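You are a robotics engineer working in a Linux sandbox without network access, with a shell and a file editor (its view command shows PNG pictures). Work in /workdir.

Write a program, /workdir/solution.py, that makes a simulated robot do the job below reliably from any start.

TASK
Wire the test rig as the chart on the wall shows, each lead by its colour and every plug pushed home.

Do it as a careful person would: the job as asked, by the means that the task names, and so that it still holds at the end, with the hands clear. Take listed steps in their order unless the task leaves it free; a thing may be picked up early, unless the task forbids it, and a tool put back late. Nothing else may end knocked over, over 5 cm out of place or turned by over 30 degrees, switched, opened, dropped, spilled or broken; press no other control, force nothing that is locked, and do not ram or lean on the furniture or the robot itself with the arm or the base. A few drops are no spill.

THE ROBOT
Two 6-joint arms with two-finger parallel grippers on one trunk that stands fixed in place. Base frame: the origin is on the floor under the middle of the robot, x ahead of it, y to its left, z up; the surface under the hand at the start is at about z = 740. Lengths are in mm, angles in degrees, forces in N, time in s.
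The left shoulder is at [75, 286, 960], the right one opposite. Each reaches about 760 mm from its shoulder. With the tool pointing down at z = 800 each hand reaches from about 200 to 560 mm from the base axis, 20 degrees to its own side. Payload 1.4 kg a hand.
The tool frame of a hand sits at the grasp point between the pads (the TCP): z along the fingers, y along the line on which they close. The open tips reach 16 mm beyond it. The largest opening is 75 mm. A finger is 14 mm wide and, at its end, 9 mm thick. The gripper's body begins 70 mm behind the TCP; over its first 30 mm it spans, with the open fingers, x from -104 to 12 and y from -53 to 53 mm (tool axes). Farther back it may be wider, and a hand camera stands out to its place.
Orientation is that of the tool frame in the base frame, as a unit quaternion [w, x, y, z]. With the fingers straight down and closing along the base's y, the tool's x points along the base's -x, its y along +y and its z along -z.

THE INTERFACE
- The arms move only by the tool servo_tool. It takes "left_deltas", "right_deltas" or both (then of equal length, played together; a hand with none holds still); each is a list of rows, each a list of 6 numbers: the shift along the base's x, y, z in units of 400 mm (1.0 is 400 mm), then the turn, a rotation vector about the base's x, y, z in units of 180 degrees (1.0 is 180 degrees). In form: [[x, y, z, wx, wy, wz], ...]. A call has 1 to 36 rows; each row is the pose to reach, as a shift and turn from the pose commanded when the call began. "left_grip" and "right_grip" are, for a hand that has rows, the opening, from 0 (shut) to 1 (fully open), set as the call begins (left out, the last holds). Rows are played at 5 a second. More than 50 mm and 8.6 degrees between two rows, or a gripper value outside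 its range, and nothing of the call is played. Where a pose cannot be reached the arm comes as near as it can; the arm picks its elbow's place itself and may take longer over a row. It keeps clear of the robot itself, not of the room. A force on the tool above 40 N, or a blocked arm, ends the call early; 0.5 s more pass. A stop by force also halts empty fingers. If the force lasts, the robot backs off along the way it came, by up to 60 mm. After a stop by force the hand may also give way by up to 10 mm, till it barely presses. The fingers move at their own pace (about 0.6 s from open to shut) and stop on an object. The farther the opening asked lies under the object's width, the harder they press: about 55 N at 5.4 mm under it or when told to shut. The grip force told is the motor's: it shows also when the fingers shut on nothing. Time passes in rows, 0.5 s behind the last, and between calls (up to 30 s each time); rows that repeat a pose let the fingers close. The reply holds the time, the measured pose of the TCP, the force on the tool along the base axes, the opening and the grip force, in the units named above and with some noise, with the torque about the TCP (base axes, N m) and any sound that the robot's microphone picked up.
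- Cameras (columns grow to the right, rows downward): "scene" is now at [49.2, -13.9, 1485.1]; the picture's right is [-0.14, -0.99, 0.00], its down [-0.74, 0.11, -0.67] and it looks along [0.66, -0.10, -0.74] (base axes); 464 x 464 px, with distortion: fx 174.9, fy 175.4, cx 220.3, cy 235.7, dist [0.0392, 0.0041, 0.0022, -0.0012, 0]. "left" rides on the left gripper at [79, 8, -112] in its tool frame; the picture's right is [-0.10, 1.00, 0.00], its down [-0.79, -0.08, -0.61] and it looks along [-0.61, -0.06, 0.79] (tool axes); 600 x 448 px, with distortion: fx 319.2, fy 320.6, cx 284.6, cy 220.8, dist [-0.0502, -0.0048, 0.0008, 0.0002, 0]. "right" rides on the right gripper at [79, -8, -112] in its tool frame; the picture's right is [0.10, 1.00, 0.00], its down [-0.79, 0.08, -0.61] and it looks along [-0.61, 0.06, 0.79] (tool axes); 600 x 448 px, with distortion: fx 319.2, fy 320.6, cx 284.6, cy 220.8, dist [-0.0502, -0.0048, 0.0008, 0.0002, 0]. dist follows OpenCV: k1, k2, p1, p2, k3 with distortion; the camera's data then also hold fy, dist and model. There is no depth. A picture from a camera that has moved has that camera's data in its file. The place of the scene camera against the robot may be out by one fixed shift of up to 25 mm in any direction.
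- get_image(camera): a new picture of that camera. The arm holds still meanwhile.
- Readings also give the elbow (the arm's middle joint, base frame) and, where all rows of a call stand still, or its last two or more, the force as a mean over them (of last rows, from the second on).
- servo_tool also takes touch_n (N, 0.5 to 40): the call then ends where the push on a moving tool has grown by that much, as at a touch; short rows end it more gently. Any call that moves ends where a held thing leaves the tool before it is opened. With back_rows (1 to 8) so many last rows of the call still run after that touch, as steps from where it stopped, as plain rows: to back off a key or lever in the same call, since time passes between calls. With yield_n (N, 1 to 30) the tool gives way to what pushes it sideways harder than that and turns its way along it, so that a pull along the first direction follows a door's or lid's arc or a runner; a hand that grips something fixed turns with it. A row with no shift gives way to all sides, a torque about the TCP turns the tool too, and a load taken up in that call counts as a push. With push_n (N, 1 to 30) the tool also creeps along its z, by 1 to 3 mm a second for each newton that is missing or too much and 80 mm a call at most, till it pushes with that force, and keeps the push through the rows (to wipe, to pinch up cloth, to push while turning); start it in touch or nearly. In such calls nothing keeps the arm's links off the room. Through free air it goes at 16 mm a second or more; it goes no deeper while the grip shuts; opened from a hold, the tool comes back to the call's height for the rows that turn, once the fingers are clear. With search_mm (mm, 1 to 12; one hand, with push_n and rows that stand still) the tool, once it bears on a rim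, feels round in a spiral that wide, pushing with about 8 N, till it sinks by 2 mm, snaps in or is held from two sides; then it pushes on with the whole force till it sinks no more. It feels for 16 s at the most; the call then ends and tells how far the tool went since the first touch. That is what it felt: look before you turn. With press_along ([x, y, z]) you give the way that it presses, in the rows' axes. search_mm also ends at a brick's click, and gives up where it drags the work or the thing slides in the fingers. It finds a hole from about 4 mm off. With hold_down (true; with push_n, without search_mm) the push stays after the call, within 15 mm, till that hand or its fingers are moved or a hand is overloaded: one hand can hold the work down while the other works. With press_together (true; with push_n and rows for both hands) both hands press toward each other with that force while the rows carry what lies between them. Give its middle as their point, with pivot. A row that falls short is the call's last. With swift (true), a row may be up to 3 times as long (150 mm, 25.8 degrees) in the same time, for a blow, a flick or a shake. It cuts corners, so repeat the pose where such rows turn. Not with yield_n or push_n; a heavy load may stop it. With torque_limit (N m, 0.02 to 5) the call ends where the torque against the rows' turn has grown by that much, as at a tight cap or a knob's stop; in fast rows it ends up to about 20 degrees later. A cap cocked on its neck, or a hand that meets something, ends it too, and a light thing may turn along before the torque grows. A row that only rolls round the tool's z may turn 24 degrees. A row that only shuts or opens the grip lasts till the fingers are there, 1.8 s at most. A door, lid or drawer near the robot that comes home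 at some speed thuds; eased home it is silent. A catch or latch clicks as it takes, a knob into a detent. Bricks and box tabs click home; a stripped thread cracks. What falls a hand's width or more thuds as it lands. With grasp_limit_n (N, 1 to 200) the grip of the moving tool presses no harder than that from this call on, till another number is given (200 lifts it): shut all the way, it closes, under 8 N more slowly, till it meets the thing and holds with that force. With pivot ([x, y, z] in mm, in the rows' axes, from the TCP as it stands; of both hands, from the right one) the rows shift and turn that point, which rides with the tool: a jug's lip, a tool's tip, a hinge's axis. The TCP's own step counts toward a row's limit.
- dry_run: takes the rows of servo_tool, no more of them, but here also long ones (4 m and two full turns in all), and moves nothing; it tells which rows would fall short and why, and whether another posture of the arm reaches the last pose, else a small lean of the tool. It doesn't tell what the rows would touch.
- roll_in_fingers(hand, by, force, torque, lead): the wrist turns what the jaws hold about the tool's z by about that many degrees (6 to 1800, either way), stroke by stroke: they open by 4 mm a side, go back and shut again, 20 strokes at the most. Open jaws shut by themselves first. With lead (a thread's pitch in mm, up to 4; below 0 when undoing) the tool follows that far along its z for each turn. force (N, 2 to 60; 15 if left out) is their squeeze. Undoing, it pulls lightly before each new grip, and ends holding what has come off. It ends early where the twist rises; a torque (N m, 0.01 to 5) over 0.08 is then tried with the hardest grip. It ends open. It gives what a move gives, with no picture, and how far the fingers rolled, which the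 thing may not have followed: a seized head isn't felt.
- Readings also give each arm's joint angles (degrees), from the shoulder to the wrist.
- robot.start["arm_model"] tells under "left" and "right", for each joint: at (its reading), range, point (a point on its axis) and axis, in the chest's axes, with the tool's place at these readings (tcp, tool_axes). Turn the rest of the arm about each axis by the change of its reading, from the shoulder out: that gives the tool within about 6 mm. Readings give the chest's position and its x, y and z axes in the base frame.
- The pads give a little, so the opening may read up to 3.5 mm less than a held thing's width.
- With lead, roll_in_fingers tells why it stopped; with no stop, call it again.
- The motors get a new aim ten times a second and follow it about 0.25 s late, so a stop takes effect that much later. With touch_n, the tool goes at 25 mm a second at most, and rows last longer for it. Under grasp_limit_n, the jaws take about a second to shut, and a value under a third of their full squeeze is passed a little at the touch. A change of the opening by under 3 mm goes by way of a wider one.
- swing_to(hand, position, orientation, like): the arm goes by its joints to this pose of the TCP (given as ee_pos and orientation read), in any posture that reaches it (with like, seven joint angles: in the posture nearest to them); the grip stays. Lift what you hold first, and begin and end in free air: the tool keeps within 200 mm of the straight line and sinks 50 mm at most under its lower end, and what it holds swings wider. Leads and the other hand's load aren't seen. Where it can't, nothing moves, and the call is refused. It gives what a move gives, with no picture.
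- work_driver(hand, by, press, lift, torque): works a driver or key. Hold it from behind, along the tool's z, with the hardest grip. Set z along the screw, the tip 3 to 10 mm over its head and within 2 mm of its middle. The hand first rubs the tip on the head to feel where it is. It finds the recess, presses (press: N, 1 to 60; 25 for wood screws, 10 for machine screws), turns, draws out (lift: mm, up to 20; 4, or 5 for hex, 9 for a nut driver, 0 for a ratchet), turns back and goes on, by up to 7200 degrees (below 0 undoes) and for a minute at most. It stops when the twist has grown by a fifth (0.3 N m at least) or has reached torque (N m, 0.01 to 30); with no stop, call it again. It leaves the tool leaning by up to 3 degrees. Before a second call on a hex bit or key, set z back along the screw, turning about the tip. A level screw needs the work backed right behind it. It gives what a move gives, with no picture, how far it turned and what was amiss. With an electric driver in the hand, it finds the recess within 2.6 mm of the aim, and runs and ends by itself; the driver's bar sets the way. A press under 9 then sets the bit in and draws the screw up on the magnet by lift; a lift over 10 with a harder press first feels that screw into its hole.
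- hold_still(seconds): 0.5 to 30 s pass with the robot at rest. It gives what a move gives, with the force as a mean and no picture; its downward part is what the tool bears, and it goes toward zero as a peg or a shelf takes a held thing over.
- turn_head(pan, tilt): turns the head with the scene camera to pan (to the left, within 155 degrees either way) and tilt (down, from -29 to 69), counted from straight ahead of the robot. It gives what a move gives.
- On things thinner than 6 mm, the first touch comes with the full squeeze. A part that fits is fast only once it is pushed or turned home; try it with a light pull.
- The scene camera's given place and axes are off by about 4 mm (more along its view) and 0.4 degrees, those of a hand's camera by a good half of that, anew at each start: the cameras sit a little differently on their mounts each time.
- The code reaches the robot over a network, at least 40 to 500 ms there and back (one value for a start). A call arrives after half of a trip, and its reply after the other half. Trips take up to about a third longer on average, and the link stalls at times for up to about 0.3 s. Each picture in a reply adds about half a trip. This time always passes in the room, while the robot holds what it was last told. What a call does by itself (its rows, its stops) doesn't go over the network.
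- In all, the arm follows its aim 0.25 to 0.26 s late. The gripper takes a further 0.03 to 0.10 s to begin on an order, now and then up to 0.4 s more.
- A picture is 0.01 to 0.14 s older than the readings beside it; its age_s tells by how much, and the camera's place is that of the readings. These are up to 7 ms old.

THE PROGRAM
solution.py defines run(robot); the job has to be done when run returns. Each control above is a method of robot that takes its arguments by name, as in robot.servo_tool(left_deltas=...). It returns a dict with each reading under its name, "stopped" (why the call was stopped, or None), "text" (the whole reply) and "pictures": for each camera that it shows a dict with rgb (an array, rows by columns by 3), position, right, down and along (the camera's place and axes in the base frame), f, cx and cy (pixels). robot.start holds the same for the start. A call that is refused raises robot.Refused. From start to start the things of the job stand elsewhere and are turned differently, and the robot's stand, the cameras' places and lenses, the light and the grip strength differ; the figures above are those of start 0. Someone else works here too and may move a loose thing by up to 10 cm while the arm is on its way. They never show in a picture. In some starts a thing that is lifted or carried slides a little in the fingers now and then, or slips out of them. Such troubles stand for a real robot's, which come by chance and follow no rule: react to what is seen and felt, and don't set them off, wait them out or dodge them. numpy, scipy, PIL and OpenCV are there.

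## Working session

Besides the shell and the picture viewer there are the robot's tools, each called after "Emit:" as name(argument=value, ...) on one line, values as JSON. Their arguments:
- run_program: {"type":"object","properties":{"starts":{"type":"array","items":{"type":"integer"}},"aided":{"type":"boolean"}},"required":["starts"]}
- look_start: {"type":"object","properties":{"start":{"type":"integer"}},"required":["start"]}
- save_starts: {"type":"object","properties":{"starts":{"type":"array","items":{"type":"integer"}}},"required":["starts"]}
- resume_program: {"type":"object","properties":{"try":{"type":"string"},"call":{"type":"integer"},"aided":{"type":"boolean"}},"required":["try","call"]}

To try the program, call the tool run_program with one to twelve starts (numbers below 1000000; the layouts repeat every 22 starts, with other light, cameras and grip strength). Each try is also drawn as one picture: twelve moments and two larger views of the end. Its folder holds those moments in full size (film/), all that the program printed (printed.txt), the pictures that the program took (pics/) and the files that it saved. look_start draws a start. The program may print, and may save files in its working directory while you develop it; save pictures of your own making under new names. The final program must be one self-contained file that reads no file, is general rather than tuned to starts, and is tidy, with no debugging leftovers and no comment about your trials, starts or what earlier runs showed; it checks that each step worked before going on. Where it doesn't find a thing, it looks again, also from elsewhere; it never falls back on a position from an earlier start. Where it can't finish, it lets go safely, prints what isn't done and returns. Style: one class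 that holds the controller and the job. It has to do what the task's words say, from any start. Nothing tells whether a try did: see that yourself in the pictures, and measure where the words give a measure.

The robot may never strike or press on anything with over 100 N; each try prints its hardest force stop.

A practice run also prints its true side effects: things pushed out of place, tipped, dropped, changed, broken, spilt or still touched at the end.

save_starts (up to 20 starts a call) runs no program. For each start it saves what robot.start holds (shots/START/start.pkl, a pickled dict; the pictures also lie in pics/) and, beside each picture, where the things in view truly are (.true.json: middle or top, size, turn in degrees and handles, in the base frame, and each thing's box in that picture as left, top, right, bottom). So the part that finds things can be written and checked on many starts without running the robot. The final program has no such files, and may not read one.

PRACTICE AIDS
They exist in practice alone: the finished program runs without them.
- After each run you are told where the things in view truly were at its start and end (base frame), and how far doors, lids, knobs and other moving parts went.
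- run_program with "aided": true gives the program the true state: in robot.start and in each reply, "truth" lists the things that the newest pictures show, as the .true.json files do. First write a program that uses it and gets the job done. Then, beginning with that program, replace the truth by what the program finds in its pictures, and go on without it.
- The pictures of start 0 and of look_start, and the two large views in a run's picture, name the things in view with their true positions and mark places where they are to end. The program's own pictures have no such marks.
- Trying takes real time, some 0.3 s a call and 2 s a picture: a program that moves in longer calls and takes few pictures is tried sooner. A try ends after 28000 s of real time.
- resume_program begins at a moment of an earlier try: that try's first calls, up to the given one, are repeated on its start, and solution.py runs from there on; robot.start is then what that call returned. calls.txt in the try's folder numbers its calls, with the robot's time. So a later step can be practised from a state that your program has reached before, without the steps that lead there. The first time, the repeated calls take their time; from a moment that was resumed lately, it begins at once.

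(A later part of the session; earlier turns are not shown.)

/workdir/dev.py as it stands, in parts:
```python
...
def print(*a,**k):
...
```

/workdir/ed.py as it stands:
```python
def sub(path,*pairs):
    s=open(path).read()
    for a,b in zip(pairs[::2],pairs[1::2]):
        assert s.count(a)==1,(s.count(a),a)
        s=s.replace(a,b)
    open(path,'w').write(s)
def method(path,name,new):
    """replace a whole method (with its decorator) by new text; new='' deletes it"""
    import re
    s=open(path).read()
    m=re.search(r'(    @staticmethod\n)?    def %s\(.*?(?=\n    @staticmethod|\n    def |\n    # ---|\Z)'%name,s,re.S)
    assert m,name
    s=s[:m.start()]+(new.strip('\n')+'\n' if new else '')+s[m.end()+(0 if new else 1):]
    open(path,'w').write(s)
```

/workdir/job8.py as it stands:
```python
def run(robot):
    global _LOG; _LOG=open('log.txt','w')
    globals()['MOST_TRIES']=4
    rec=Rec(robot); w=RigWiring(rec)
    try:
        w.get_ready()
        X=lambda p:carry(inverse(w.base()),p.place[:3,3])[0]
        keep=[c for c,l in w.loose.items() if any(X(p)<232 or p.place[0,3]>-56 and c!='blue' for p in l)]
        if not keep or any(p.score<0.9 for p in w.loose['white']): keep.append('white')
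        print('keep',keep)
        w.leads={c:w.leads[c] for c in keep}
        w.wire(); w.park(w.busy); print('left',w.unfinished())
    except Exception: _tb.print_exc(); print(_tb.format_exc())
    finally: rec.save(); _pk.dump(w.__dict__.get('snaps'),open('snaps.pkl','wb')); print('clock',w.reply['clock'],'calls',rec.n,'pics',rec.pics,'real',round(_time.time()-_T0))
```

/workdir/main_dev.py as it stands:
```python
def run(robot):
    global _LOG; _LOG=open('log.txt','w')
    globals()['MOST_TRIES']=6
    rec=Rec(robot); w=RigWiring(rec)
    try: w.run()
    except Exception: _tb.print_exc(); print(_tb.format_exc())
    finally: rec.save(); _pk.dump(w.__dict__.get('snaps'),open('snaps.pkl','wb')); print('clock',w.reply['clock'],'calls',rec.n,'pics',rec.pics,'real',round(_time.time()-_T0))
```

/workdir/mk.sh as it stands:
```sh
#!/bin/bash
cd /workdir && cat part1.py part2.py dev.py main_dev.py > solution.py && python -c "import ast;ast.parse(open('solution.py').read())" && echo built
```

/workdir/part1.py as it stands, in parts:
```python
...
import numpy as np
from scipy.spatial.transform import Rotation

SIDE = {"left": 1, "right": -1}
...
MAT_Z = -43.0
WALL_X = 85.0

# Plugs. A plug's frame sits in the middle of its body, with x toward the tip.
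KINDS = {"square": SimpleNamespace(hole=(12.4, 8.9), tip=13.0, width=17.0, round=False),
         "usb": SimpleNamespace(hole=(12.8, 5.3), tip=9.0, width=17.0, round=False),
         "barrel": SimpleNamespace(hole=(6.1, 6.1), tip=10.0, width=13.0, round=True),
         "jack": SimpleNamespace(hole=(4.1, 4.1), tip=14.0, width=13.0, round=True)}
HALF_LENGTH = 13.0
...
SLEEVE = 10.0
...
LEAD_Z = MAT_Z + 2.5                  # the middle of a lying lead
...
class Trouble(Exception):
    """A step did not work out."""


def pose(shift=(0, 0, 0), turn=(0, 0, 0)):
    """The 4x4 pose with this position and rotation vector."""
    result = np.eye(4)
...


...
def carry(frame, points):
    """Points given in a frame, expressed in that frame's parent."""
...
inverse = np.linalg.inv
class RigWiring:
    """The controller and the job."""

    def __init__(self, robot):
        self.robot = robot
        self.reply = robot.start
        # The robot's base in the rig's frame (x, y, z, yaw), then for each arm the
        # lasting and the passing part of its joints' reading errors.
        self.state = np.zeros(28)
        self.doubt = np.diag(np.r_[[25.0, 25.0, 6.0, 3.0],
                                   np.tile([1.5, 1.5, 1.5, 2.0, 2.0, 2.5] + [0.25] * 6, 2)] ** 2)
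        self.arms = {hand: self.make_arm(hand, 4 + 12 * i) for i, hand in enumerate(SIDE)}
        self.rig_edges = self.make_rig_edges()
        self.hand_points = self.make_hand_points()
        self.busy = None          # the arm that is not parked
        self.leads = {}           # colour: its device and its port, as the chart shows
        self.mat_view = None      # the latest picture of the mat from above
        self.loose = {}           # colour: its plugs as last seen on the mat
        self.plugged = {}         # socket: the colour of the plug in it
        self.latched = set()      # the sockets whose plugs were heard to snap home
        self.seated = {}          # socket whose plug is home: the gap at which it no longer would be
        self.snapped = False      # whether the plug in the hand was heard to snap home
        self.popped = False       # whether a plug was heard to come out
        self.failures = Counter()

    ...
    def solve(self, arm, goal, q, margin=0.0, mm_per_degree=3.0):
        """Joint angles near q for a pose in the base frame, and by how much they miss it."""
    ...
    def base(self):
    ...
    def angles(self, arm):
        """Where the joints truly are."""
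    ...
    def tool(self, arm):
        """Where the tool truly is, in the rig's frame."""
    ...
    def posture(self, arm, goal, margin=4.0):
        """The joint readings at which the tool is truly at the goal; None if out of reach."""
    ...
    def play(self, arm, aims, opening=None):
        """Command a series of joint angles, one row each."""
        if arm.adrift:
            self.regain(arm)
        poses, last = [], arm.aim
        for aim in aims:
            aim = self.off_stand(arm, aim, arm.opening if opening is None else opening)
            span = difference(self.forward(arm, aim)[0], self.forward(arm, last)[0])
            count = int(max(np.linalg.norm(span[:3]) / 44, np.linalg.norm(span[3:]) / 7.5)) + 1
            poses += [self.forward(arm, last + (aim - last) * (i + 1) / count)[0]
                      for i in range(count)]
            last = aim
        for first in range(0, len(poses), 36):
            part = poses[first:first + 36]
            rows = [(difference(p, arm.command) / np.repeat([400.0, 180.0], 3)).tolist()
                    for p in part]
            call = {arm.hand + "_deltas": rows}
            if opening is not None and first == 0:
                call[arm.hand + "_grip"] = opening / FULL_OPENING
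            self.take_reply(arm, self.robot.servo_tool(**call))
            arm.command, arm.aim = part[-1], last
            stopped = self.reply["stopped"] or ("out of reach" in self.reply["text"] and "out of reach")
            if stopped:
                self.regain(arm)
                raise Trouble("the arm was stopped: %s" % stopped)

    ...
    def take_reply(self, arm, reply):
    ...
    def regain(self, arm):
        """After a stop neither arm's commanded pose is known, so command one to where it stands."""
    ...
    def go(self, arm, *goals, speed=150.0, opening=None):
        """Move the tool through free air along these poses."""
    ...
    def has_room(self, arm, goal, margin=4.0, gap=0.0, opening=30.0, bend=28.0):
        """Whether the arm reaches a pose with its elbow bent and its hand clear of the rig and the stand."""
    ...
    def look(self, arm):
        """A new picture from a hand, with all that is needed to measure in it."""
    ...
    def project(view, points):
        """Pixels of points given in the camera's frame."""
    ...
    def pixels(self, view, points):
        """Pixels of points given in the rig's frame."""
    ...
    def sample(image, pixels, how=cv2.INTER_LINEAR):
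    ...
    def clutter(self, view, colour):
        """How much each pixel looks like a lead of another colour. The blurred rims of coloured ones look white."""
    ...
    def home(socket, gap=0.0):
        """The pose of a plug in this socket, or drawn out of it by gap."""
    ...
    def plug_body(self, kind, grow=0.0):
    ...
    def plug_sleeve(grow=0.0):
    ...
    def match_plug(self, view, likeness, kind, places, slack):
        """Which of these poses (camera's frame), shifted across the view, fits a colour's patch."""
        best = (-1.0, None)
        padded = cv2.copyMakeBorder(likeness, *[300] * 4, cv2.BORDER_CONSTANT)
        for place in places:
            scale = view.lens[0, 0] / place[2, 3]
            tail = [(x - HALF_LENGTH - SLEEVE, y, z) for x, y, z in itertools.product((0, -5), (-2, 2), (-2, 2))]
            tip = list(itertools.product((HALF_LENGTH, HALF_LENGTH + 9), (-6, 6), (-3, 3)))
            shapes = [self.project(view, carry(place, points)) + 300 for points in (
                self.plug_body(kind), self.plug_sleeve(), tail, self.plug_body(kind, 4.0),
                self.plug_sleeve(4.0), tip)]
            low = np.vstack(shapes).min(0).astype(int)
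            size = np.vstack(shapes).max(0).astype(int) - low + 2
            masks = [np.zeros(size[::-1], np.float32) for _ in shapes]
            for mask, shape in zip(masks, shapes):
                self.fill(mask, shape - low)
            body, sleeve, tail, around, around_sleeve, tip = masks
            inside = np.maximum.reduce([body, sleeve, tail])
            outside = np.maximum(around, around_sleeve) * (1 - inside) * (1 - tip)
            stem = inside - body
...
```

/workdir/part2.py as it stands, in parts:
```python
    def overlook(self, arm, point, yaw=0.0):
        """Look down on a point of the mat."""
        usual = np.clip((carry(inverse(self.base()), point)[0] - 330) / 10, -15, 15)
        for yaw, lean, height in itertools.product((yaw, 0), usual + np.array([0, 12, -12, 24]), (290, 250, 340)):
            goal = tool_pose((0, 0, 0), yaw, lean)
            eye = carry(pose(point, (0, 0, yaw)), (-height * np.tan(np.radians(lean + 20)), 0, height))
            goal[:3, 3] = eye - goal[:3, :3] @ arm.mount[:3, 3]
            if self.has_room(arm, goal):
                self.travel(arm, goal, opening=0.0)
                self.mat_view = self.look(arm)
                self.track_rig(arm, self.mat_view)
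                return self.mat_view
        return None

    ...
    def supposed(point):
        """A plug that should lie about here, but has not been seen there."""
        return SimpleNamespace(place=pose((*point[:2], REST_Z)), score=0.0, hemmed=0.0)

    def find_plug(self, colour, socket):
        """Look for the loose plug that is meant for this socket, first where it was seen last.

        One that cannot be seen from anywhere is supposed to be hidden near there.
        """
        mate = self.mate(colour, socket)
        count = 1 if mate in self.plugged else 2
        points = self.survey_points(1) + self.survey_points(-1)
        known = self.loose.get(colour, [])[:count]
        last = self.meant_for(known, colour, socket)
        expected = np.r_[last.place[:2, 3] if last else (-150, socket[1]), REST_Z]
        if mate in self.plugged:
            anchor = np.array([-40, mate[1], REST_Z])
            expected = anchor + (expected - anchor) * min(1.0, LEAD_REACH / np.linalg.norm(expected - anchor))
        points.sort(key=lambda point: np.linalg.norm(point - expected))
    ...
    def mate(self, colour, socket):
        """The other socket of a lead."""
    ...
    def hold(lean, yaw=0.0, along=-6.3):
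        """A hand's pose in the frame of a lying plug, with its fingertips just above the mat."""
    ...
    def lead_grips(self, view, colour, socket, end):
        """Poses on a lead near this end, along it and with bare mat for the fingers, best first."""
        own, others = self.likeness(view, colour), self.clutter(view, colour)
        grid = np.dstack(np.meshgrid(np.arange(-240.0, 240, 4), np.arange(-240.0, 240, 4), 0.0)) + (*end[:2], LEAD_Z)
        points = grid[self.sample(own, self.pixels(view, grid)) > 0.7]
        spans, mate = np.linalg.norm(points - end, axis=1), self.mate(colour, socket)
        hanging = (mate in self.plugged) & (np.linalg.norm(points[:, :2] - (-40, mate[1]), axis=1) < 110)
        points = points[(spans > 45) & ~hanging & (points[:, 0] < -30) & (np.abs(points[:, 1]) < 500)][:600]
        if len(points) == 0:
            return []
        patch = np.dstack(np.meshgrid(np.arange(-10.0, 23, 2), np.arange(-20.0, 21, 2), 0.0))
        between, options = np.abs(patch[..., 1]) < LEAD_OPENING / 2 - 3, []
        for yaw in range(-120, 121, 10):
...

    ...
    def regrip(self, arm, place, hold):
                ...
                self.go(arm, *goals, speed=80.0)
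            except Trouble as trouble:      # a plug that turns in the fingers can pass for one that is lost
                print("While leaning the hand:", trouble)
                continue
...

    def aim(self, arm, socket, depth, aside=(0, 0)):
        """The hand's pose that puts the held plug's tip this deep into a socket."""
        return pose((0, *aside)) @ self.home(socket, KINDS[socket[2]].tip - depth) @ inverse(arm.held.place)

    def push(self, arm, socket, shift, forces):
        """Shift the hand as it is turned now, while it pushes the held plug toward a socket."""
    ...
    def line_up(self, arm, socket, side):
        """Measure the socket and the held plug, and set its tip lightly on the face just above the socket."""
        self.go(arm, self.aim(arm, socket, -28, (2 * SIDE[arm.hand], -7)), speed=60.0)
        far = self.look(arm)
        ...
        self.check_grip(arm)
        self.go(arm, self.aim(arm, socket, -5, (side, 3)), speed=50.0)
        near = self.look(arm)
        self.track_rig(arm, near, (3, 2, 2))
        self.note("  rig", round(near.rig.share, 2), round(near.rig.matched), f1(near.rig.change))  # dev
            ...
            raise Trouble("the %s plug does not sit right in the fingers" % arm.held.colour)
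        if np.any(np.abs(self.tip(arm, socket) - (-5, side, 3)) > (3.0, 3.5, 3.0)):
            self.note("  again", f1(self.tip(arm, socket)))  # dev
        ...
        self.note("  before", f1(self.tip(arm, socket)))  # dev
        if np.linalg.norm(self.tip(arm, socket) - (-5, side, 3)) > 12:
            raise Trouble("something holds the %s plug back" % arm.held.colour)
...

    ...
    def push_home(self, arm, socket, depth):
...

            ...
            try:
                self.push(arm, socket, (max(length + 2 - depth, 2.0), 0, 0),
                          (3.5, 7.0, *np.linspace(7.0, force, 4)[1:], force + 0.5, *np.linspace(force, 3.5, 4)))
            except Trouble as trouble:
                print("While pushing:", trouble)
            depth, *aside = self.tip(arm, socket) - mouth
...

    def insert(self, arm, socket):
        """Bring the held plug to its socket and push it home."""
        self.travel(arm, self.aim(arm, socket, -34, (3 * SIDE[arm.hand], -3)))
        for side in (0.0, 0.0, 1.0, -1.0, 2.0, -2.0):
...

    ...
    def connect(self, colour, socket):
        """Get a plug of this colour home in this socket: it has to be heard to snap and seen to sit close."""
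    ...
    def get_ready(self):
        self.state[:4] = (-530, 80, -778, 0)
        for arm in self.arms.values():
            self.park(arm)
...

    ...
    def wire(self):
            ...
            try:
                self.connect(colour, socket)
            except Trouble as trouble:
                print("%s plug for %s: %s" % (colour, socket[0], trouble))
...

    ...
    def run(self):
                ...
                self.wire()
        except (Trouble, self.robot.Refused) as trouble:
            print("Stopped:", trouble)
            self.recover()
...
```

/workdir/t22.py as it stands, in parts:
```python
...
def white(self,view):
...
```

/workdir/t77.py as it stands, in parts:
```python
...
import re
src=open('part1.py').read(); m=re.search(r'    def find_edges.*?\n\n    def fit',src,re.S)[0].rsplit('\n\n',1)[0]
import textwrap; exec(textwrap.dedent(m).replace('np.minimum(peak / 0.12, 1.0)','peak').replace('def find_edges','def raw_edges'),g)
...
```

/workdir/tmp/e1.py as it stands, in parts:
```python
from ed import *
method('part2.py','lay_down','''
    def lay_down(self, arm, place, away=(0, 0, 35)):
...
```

```bash
cd /workdir && cat > fin.py <<'EOF'
# builds the final file (final.py) from the two parts, and lints it
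import ast,re,collections,builtins
src=open('part1.py').read()+open('part2.py').read()
src=''.join(l for l in src.splitlines(True) if not l.rstrip().endswith('# dev'))
src=src.rstrip('\n')+'\n\n\ndef run(robot):\n    RigWiring(robot).run()\n'
open('final.py','w').write(src)
tree=ast.parse(src)
words=collections.Counter(re.findall(r'\w+',re.sub(r'""".*?"""|#[^\n]*','',src,flags=re.S)))
for n in ast.walk(tree):
    if isinstance(n,ast.FunctionDef):
        if words[n.name]<2 and n.name!='__init__': print('unused function',n.name)
        stores=collections.Counter(m.id for m in ast.walk(n) if isinstance(m,ast.Name) and isinstance(m.ctx,ast.Store))
        loads={m.id for m in ast.walk(n) if isinstance(m,ast.Name) and isinstance(m.ctx,ast.Load)}
        for v in list(stores)+[a.arg for a in n.args.args]:
            if v not in loads and v!='_': print('unused in',n.name,v)
top={m.id for n in tree.body if isinstance(n,ast.Assign) for t in n.targets for m in ast.walk(t) if isinstance(m,ast.Name)}
for v in top:
    if words[v]<2: print('unused constant',v)
top|={n.name for n in tree.body if isinstance(n,(ast.FunctionDef,ast.ClassDef))}|{'itertools','Counter','SimpleNamespace','cv2','np','Rotation'}|set(dir(builtins))
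cls=[n for n in tree.body if isinstance(n,ast.ClassDef)][-1]
known={n.name for n in cls.body if isinstance(n,ast.FunctionDef)}|{m.attr for m in ast.walk(cls) if isinstance(m,ast.Attribute) and isinstance(m.ctx,ast.Store)}
for m in ast.walk(cls):
    if isinstance(m,ast.Attribute) and isinstance(m.value,ast.Name) and m.value.id=='self' and m.attr not in known: print('unknown attribute',m.attr,m.lineno)
for n in cls.body+tree.body:
    if isinstance(n,ast.FunctionDef):
        local={m.id for m in ast.walk(n) if isinstance(m,ast.Name) and isinstance(m.ctx,ast.Store)}|{m.arg for m in ast.walk(n) if isinstance(m,ast.arg)}|{m.name for m in ast.walk(n) if isinstance(m,(ast.FunctionDef,ast.ExceptHandler))}
        for m in ast.walk(n):
            if isinstance(m,ast.Name) and m.id not in local|top: print('undefined',m.id,m.lineno)
L=src.split('\n')
print(len(L),'lines; over 100:',sum(len(l)>100 for l in L),'over 110:',sum(len(l)>110 for l in L))
for i,l in enumerate(L):
    if len(l)>110: print(i+1,len(l),l.strip()[:130])
EOF
python fin.py
```

```text
1820 lines; over 100: 119 over 110: 25
74 112 STAND = (167.0, 824.0, 36.0)          # the beam of the robot's stand (base frame): front, middle z, half height
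410 111 q = self.solve(arm, inverse(self.base()) @ pose(shift) @ self.tool(arm), self.angles(arm), 6.0, 0.5)[0]
625 111 return np.sum(length / np.maximum(overlap, 1) * strength * (np.linalg.norm(pixels - at, axis=1) < 0.9))
674 116 """How much each pixel looks like a lead of another colour. The blurred rims of coloured ones look white."""
687 117 return np.mean(self.sample(self.clutter(view, colour), pixels) + 0.03 * (1 - self.sample(view.free, pixels)))
757 112 _, labels, sizes, spots = cv2.connectedComponentsWithStats(((dark > 0.25) * view.free).astype(np.uint8))
832 111 sides = [self.pixels(view, shifts[:, None] + edges[:, :3] + out * edges[:, 6:]) for out in (-0.5, 0.4)]
909 113 tail = [(x - HALF_LENGTH - SLEEVE, y, z) for x, y, z in itertools.product((0, -5), (-2, 2), (-2, 2))]
974 115 fan = np.dstack([-HALF_LENGTH - radius * np.cos(angle), radius * np.sin(angle), np.full_like(angle, -3.0)])
1008 114 for yaw, lean, height in itertools.product((yaw, 0), usual + np.array([0, 12, -12, 24]), (290, 250, 340)):
1164 115 return all(self.posture(arm, self.home(socket, gap) @ self.hold(lean), 7.0) is not None for gap in (0, 45))
1232 117 grid = np.dstack(np.meshgrid(np.arange(-240.0, 240, 4), np.arange(-240.0, 240, 4), 0.0)) + (*end[:2], LEAD_Z)
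1247 114 costs = np.linalg.norm(points - end, axis=1) / 100 + 60 * blocked + 3 * (1 - through) + abs(yaw) / 200
1248 124 options += [(costs[i], pose(points[i], (0, 0, yaw))) for i in np.nonzero((through > 0.6) & (blocked < 0.04))[0]]
1333 121 return np.all(np.abs(miss) < tolerance * np.array([3.0, 4.5, 3.5])) and not (KINDS[kind].round and miss[2] > 3.5)
1388 114 """Lay a plug that was taken on its edge flat: with this pose, or else where the hand has room to tilt."""
1431 115 """Draw a hidden, hemmed in or badly lying plug into the open by its lead. Tells whether that was tried."""
1443 111 aside = np.average(across[..., 1], weights=seen) if seen.sum() > 15 else 0.0    # the stand may hide it
1483 113 self.go(arm, self.aim(arm, socket, -14, (side, 1)), self.aim(arm, socket, -5, (side, 3)), speed=50.0)
1505 112 """Press the tip on the face and advance. Gives how deep it has gone into the socket, None if it missed.
1532 112 (3.5, 7.0, *np.linspace(7.0, force, 4)[1:], force + 0.5, *np.linspace(force, 3.5, 4)))
1694 111 One that has slid goes down tip first, since a hand that leans farther would put its camera on the mat.
1702 117 free = (place for place in places if self.has_room(arm, place @ dipped @ inverse(arm.held.place), 8.0, 12.0))
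1729 112 for x, y, z, lean in ((-150, 40, 150, 40), (-120, 20, 110, 40), (-170, 70, 170, 45), (-110, 0, 90, 35)):
1760 112 others = [plug.place[:2, 3] for other, plugs in self.loose.items() if other != colour for plug in plugs]
```

```bash
cd /workdir && cat > tmp/e1.py <<'EOF'
from ed import *
sub('part1.py',
"STAND = (167.0, 824.0, 36.0)          # the beam of the robot's stand (base frame): front, middle z, half height\n",
"STAND = (167.0, 824.0, 36.0)          # the beam of the robot's stand: front, middle z, half height\n",
"""        q = self.solve(arm, inverse(self.base()) @ pose(shift) @ self.tool(arm), self.angles(arm), 6.0, 0.5)[0]
""","""        goal = inverse(self.base()) @ pose(shift) @ self.tool(arm)
        q = self.solve(arm, goal, self.angles(arm), 6.0, 0.5)[0]
""",
"""        return np.sum(length / np.maximum(overlap, 1) * strength * (np.linalg.norm(pixels - at, axis=1) < 0.9))
""","""        close = np.linalg.norm(pixels - at, axis=1) < 0.9
        return np.sum(length / np.maximum(overlap, 1) * strength * close)
""",
'''        """How much each pixel looks like a lead of another colour. The blurred rims of coloured ones look white."""
''','''        """How much each pixel looks like a lead of another colour. Blurred rims don't count as white."""
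''',
"""        return np.mean(self.sample(self.clutter(view, colour), pixels) + 0.03 * (1 - self.sample(view.free, pixels)))
""","""        hidden = 1 - self.sample(view.free, pixels)
        return np.mean(self.sample(self.clutter(view, colour), pixels) + 0.03 * hidden)
""",
"""        _, labels, sizes, spots = cv2.connectedComponentsWithStats(((dark > 0.25) * view.free).astype(np.uint8))
""","""        mask = ((dark > 0.25) * view.free).astype(np.uint8)
        _, labels, sizes, spots = cv2.connectedComponentsWithStats(mask)
""",
"""        sides = [self.pixels(view, shifts[:, None] + edges[:, :3] + out * edges[:, 6:]) for out in (-0.5, 0.4)]
""","""        rims = shifts[:, None] + edges[:, :3]
        sides = [self.pixels(view, rims + out * edges[:, 6:]) for out in (-0.5, 0.4)]
""",
"""        for place in places:
            scale = view.lens[0, 0] / place[2, 3]
            tail = [(x - HALF_LENGTH - SLEEVE, y, z) for x, y, z in itertools.product((0, -5), (-2, 2), (-2, 2))]
            tip = list(itertools.product((HALF_LENGTH, HALF_LENGTH + 9), (-6, 6), (-3, 3)))
            shapes = [self.project(view, carry(place, points)) + 300 for points in (
                self.plug_body(kind), self.plug_sleeve(), tail, self.plug_body(kind, 4.0),
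                self.plug_sleeve(4.0), tip)]
""","""        back = -HALF_LENGTH - SLEEVE
        solids = (self.plug_body(kind), self.plug_sleeve(),
                  list(itertools.product((back, back - 5), (-2, 2), (-2, 2))),
                  self.plug_body(kind, 4.0), self.plug_sleeve(4.0),
                  list(itertools.product((HALF_LENGTH, HALF_LENGTH + 9), (-6, 6), (-3, 3))))
        for place in places:
            scale = view.lens[0, 0] / place[2, 3]
            shapes = [self.project(view, carry(place, solid)) + 300 for solid in solids]
""",
"""        fan = np.dstack([-HALF_LENGTH - radius * np.cos(angle), radius * np.sin(angle), np.full_like(angle, -3.0)])
""","""        fan = np.dstack([-HALF_LENGTH - radius * np.cos(angle), radius * np.sin(angle),
                         np.full_like(angle, -3.0)])
""",
# faults
'''    """A step did not work out."""
''','''    """A step did not work out."""


FAULTS = (Trouble, np.linalg.LinAlgError, cv2.error)      # a failed step, or a measurement that broke down
''',
"""            self.take_reply(arm, self.robot.servo_tool(**call))
""","""            try:
                self.take_reply(arm, self.robot.servo_tool(**call))
            except self.robot.Refused as refusal:
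                self.regain(arm)
                raise Trouble("a move was refused: %s" % refusal) from refusal
""",
"""        self.state = np.zeros(28)
""","""        self.state = np.r_[SEARCH_FROM, np.zeros(24)]
""",
"""WALL_X = 85.0
""","""WALL_X = 85.0
SEARCH_FROM = (-530.0, 80.0, -778.0, 0.0)     # the search begins with the rig an arm's length ahead
""")
sub('part2.py',
"""        self.state[:4] = (-530, 80, -778, 0)
""","",
"""        for yaw, lean, height in itertools.product((yaw, 0), usual + np.array([0, 12, -12, 24]), (290, 250, 340)):
""","""        leans = usual + np.array([0, 12, -12, 24])
        for yaw, lean, height in itertools.product((yaw, 0), leans, (290, 250, 340)):
""",
"""        return all(self.posture(arm, self.home(socket, gap) @ self.hold(lean), 7.0) is not None for gap in (0, 45))
""","""        goals = [self.home(socket, gap) @ self.hold(lean) for gap in (0, 45)]
        return all(self.posture(arm, goal, 7.0) is not None for goal in goals)
""",
"""        grid = np.dstack(np.meshgrid(np.arange(-240.0, 240, 4), np.arange(-240.0, 240, 4), 0.0)) + (*end[:2], LEAD_Z)
""","""        steps = np.arange(-240.0, 240, 4)
        grid = np.dstack(np.meshgrid(end[0] + steps, end[1] + steps, LEAD_Z))
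""",
"""            costs = np.linalg.norm(points - end, axis=1) / 100 + 60 * blocked + 3 * (1 - through) + abs(yaw) / 200
            options += [(costs[i], pose(points[i], (0, 0, yaw))) for i in np.nonzero((through > 0.6) & (blocked < 0.04))[0]]
""","""            costs = spans / 100 + 60 * blocked + 3 * (1 - through) + abs(yaw) / 200
            usable = np.nonzero((through > 0.6) & (blocked < 0.04))[0]
            options += [(costs[i], pose(points[i], (0, 0, yaw))) for i in usable]
""",
"""        spans, mate = np.linalg.norm(points - end, axis=1), self.mate(colour, socket)
""","""        mate = self.mate(colour, socket)
""",
"""        points = points[(spans > 45) & ~hanging & (points[:, 0] < -30) & (np.abs(points[:, 1]) < 500)][:600]
        if len(points) == 0:
            return []
""","""        on_mat = (points[:, 0] < -30) & (np.abs(points[:, 1]) < 500)
        points = points[(np.linalg.norm(points - end, axis=1) > 45) & ~hanging & on_mat][:600]
        if len(points) == 0:
            return []
        spans = np.linalg.norm(points - end, axis=1)
""",
"""        return np.all(np.abs(miss) < tolerance * np.array([3.0, 4.5, 3.5])) and not (KINDS[kind].round and miss[2] > 3.5)
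""","""        escapes = KINDS[kind].round and miss[2] > 3.5
        return np.all(np.abs(miss) < tolerance * np.array([3.0, 4.5, 3.5])) and not escapes
""",
'''"""Lay a plug that was taken on its edge flat: with this pose, or else where the hand has room to tilt."""''',
'''"""Lay a plug that was taken on its edge flat: here, or else where the hand has room to tilt."""''',
'''"""Draw a hidden, hemmed in or badly lying plug into the open by its lead. Tells whether that was tried."""''',
'''"""Draw a hidden, hemmed in or badly lying plug into the open by its lead. False if there is no way."""''',
"""        aside = np.average(across[..., 1], weights=seen) if seen.sum() > 15 else 0.0    # the stand may hide it
""","""        hidden = seen.sum() <= 15      # by the stand
        aside = 0.0 if hidden else np.average(across[..., 1], weights=seen)
""",
"""        self.go(arm, self.aim(arm, socket, -5, (side, 3)), speed=50.0)
        near = self.look(arm)
""","""        ready = (-5, side, 3)
        self.go(arm, self.aim(arm, socket, *ready), speed=50.0)
        near = self.look(arm)
""",
"""self.tip(arm, socket) - (-5, side, 3)) > (3.0, 3.5, 3.0)""","""self.tip(arm, socket) - ready) > (3.0, 3.5, 3.0)""",
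"""self.tip(arm, socket) - (-5, side, 3)) > 12""","""self.tip(arm, socket) - ready) > 12""",
"""self.aim(arm, socket, -14, (side, 1)), self.aim(arm, socket, -5, (side, 3)), speed=50.0)""",
"""self.aim(arm, socket, -14, side, 1), self.aim(arm, socket, *ready), speed=50.0)""",
"""self.aim(arm, socket, -28, (2 * SIDE[arm.hand], -7))""","""self.aim(arm, socket, -28, 2 * SIDE[arm.hand], -7)""",
"""self.aim(arm, socket, -34, (3 * SIDE[arm.hand], -3))""","""self.aim(arm, socket, -34, 3 * SIDE[arm.hand], -3)""",
"""    def aim(self, arm, socket, depth, aside=(0, 0)):
        \"\"\"The hand's pose that puts the held plug's tip this deep into a socket.\"\"\"
        return pose((0, *aside)) @ self.home(socket, KINDS[socket[2]].tip - depth) @ inverse(arm.held.place)
""","""    def aim(self, arm, socket, depth, side=0.0, height=0.0):
        \"\"\"The hand's pose that puts the held plug's tip here, counted from the mouth of a socket.\"\"\"
        place = pose((depth, side, height)) @ self.home(socket, KINDS[socket[2]].tip)
        return place @ inverse(arm.held.place)
""",
'''"""Press the tip on the face and advance. Gives how deep it has gone into the socket, None if it missed.''',
'''"""Press the tip on the face and advance. Gives how deep it is in the socket, None if it missed.''',
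"""            try:
                self.push(arm, socket, (max(length + 2 - depth, 2.0), 0, 0),
                          (3.5, 7.0, *np.linspace(7.0, force, 4)[1:], force + 0.5, *np.linspace(force, 3.5, 4)))
""","""            forces = (3.5, *np.linspace(7.0, force, 4), force + 0.5, *np.linspace(force, 3.5, 4))
            try:
                self.push(arm, socket, (max(length + 2 - depth, 2.0), 0, 0), forces)
""",
"""        One that has slid goes down tip first, since a hand that leans farther would put its camera on the mat.
""","""        One that has slid goes down tip first, so that the hand's camera stays off the mat.
""",
"""        free = (place for place in places if self.has_room(arm, place @ dipped @ inverse(arm.held.place), 8.0, 12.0))
""","""        hand = dipped @ inverse(arm.held.place)
        free = (place for place in places if self.has_room(arm, place @ hand, 8.0, 12.0))
""",
"""        for x, y, z, lean in ((-150, 40, 150, 40), (-120, 20, 110, 40), (-170, 70, 170, 45), (-110, 0, 90, 35)):
""","""        for x, y, z, lean in ((-150, 40, 150, 40), (-120, 20, 110, 40),
                              (-170, 70, 170, 45), (-110, 0, 90, 35)):
""",
"""        others = [plug.place[:2, 3] for other, plugs in self.loose.items() if other != colour for plug in plugs]
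""","""        others = [plug.place[:2, 3] for other in self.loose if other != colour for plug in self.loose[other]]
""",
# faults
"""                self.connect(colour, socket)
            except Trouble as trouble:""","""                self.connect(colour, socket)
            except FAULTS as trouble:""",
"""            except Trouble as trouble:
                print("While looking at""","""            except FAULTS as trouble:
                print("While looking at""",
"""        except Trouble as trouble:
            print("While laying a plug down:""","""        except FAULTS as trouble:
            print("While laying a plug down:""",
"""        except Trouble as trouble:
            print("While taking the hand up:""","""        except FAULTS as trouble:
            print("While taking the hand up:""",
"""        except (Trouble, self.robot.Refused) as trouble:
            print("Stopped:""","""        except (*FAULTS, self.robot.Refused) as trouble:
            print("Stopped:""",
"""        except (Trouble, self.robot.Refused) as trouble:
            print("While parking:""","""        except FAULTS as trouble:
            print("While parking:""")
EOF
PYTHONPATH=. python tmp/e1.py && python fin.py && ./mk.sh && grep -n "self.aim(" part2.py
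```

```text
1846 lines; over 100: 100 over 110: 1
1453 111 """Draw a hidden, hemmed in or badly lying plug into the open by its lead. False if there is no way."""
built
490:        self.go(arm, self.aim(arm, socket, -28, 2 * SIDE[arm.hand], -7), speed=60.0)
497:        self.go(arm, self.aim(arm, socket, *ready), speed=50.0)
501:        if not (self.measure_held(arm, near, far) and 32 < lean_of(self.aim(arm, socket, 0)) < 64):
505:            self.go(arm, self.aim(arm, socket, -14, side, 1), self.aim(arm, socket, *ready), speed=50.0)
571:        self.travel(arm, self.aim(arm, socket, -34, 3 * SIDE[arm.hand], -3))
```

```bash
cd /workdir && sed -i 's/into the open by its lead. False if there is no way."""/into the open by its lead, if there is a way."""/' part2.py && python fin.py && ./mk.sh
```

```text
1846 lines; over 100: 100 over 110: 0
built
```

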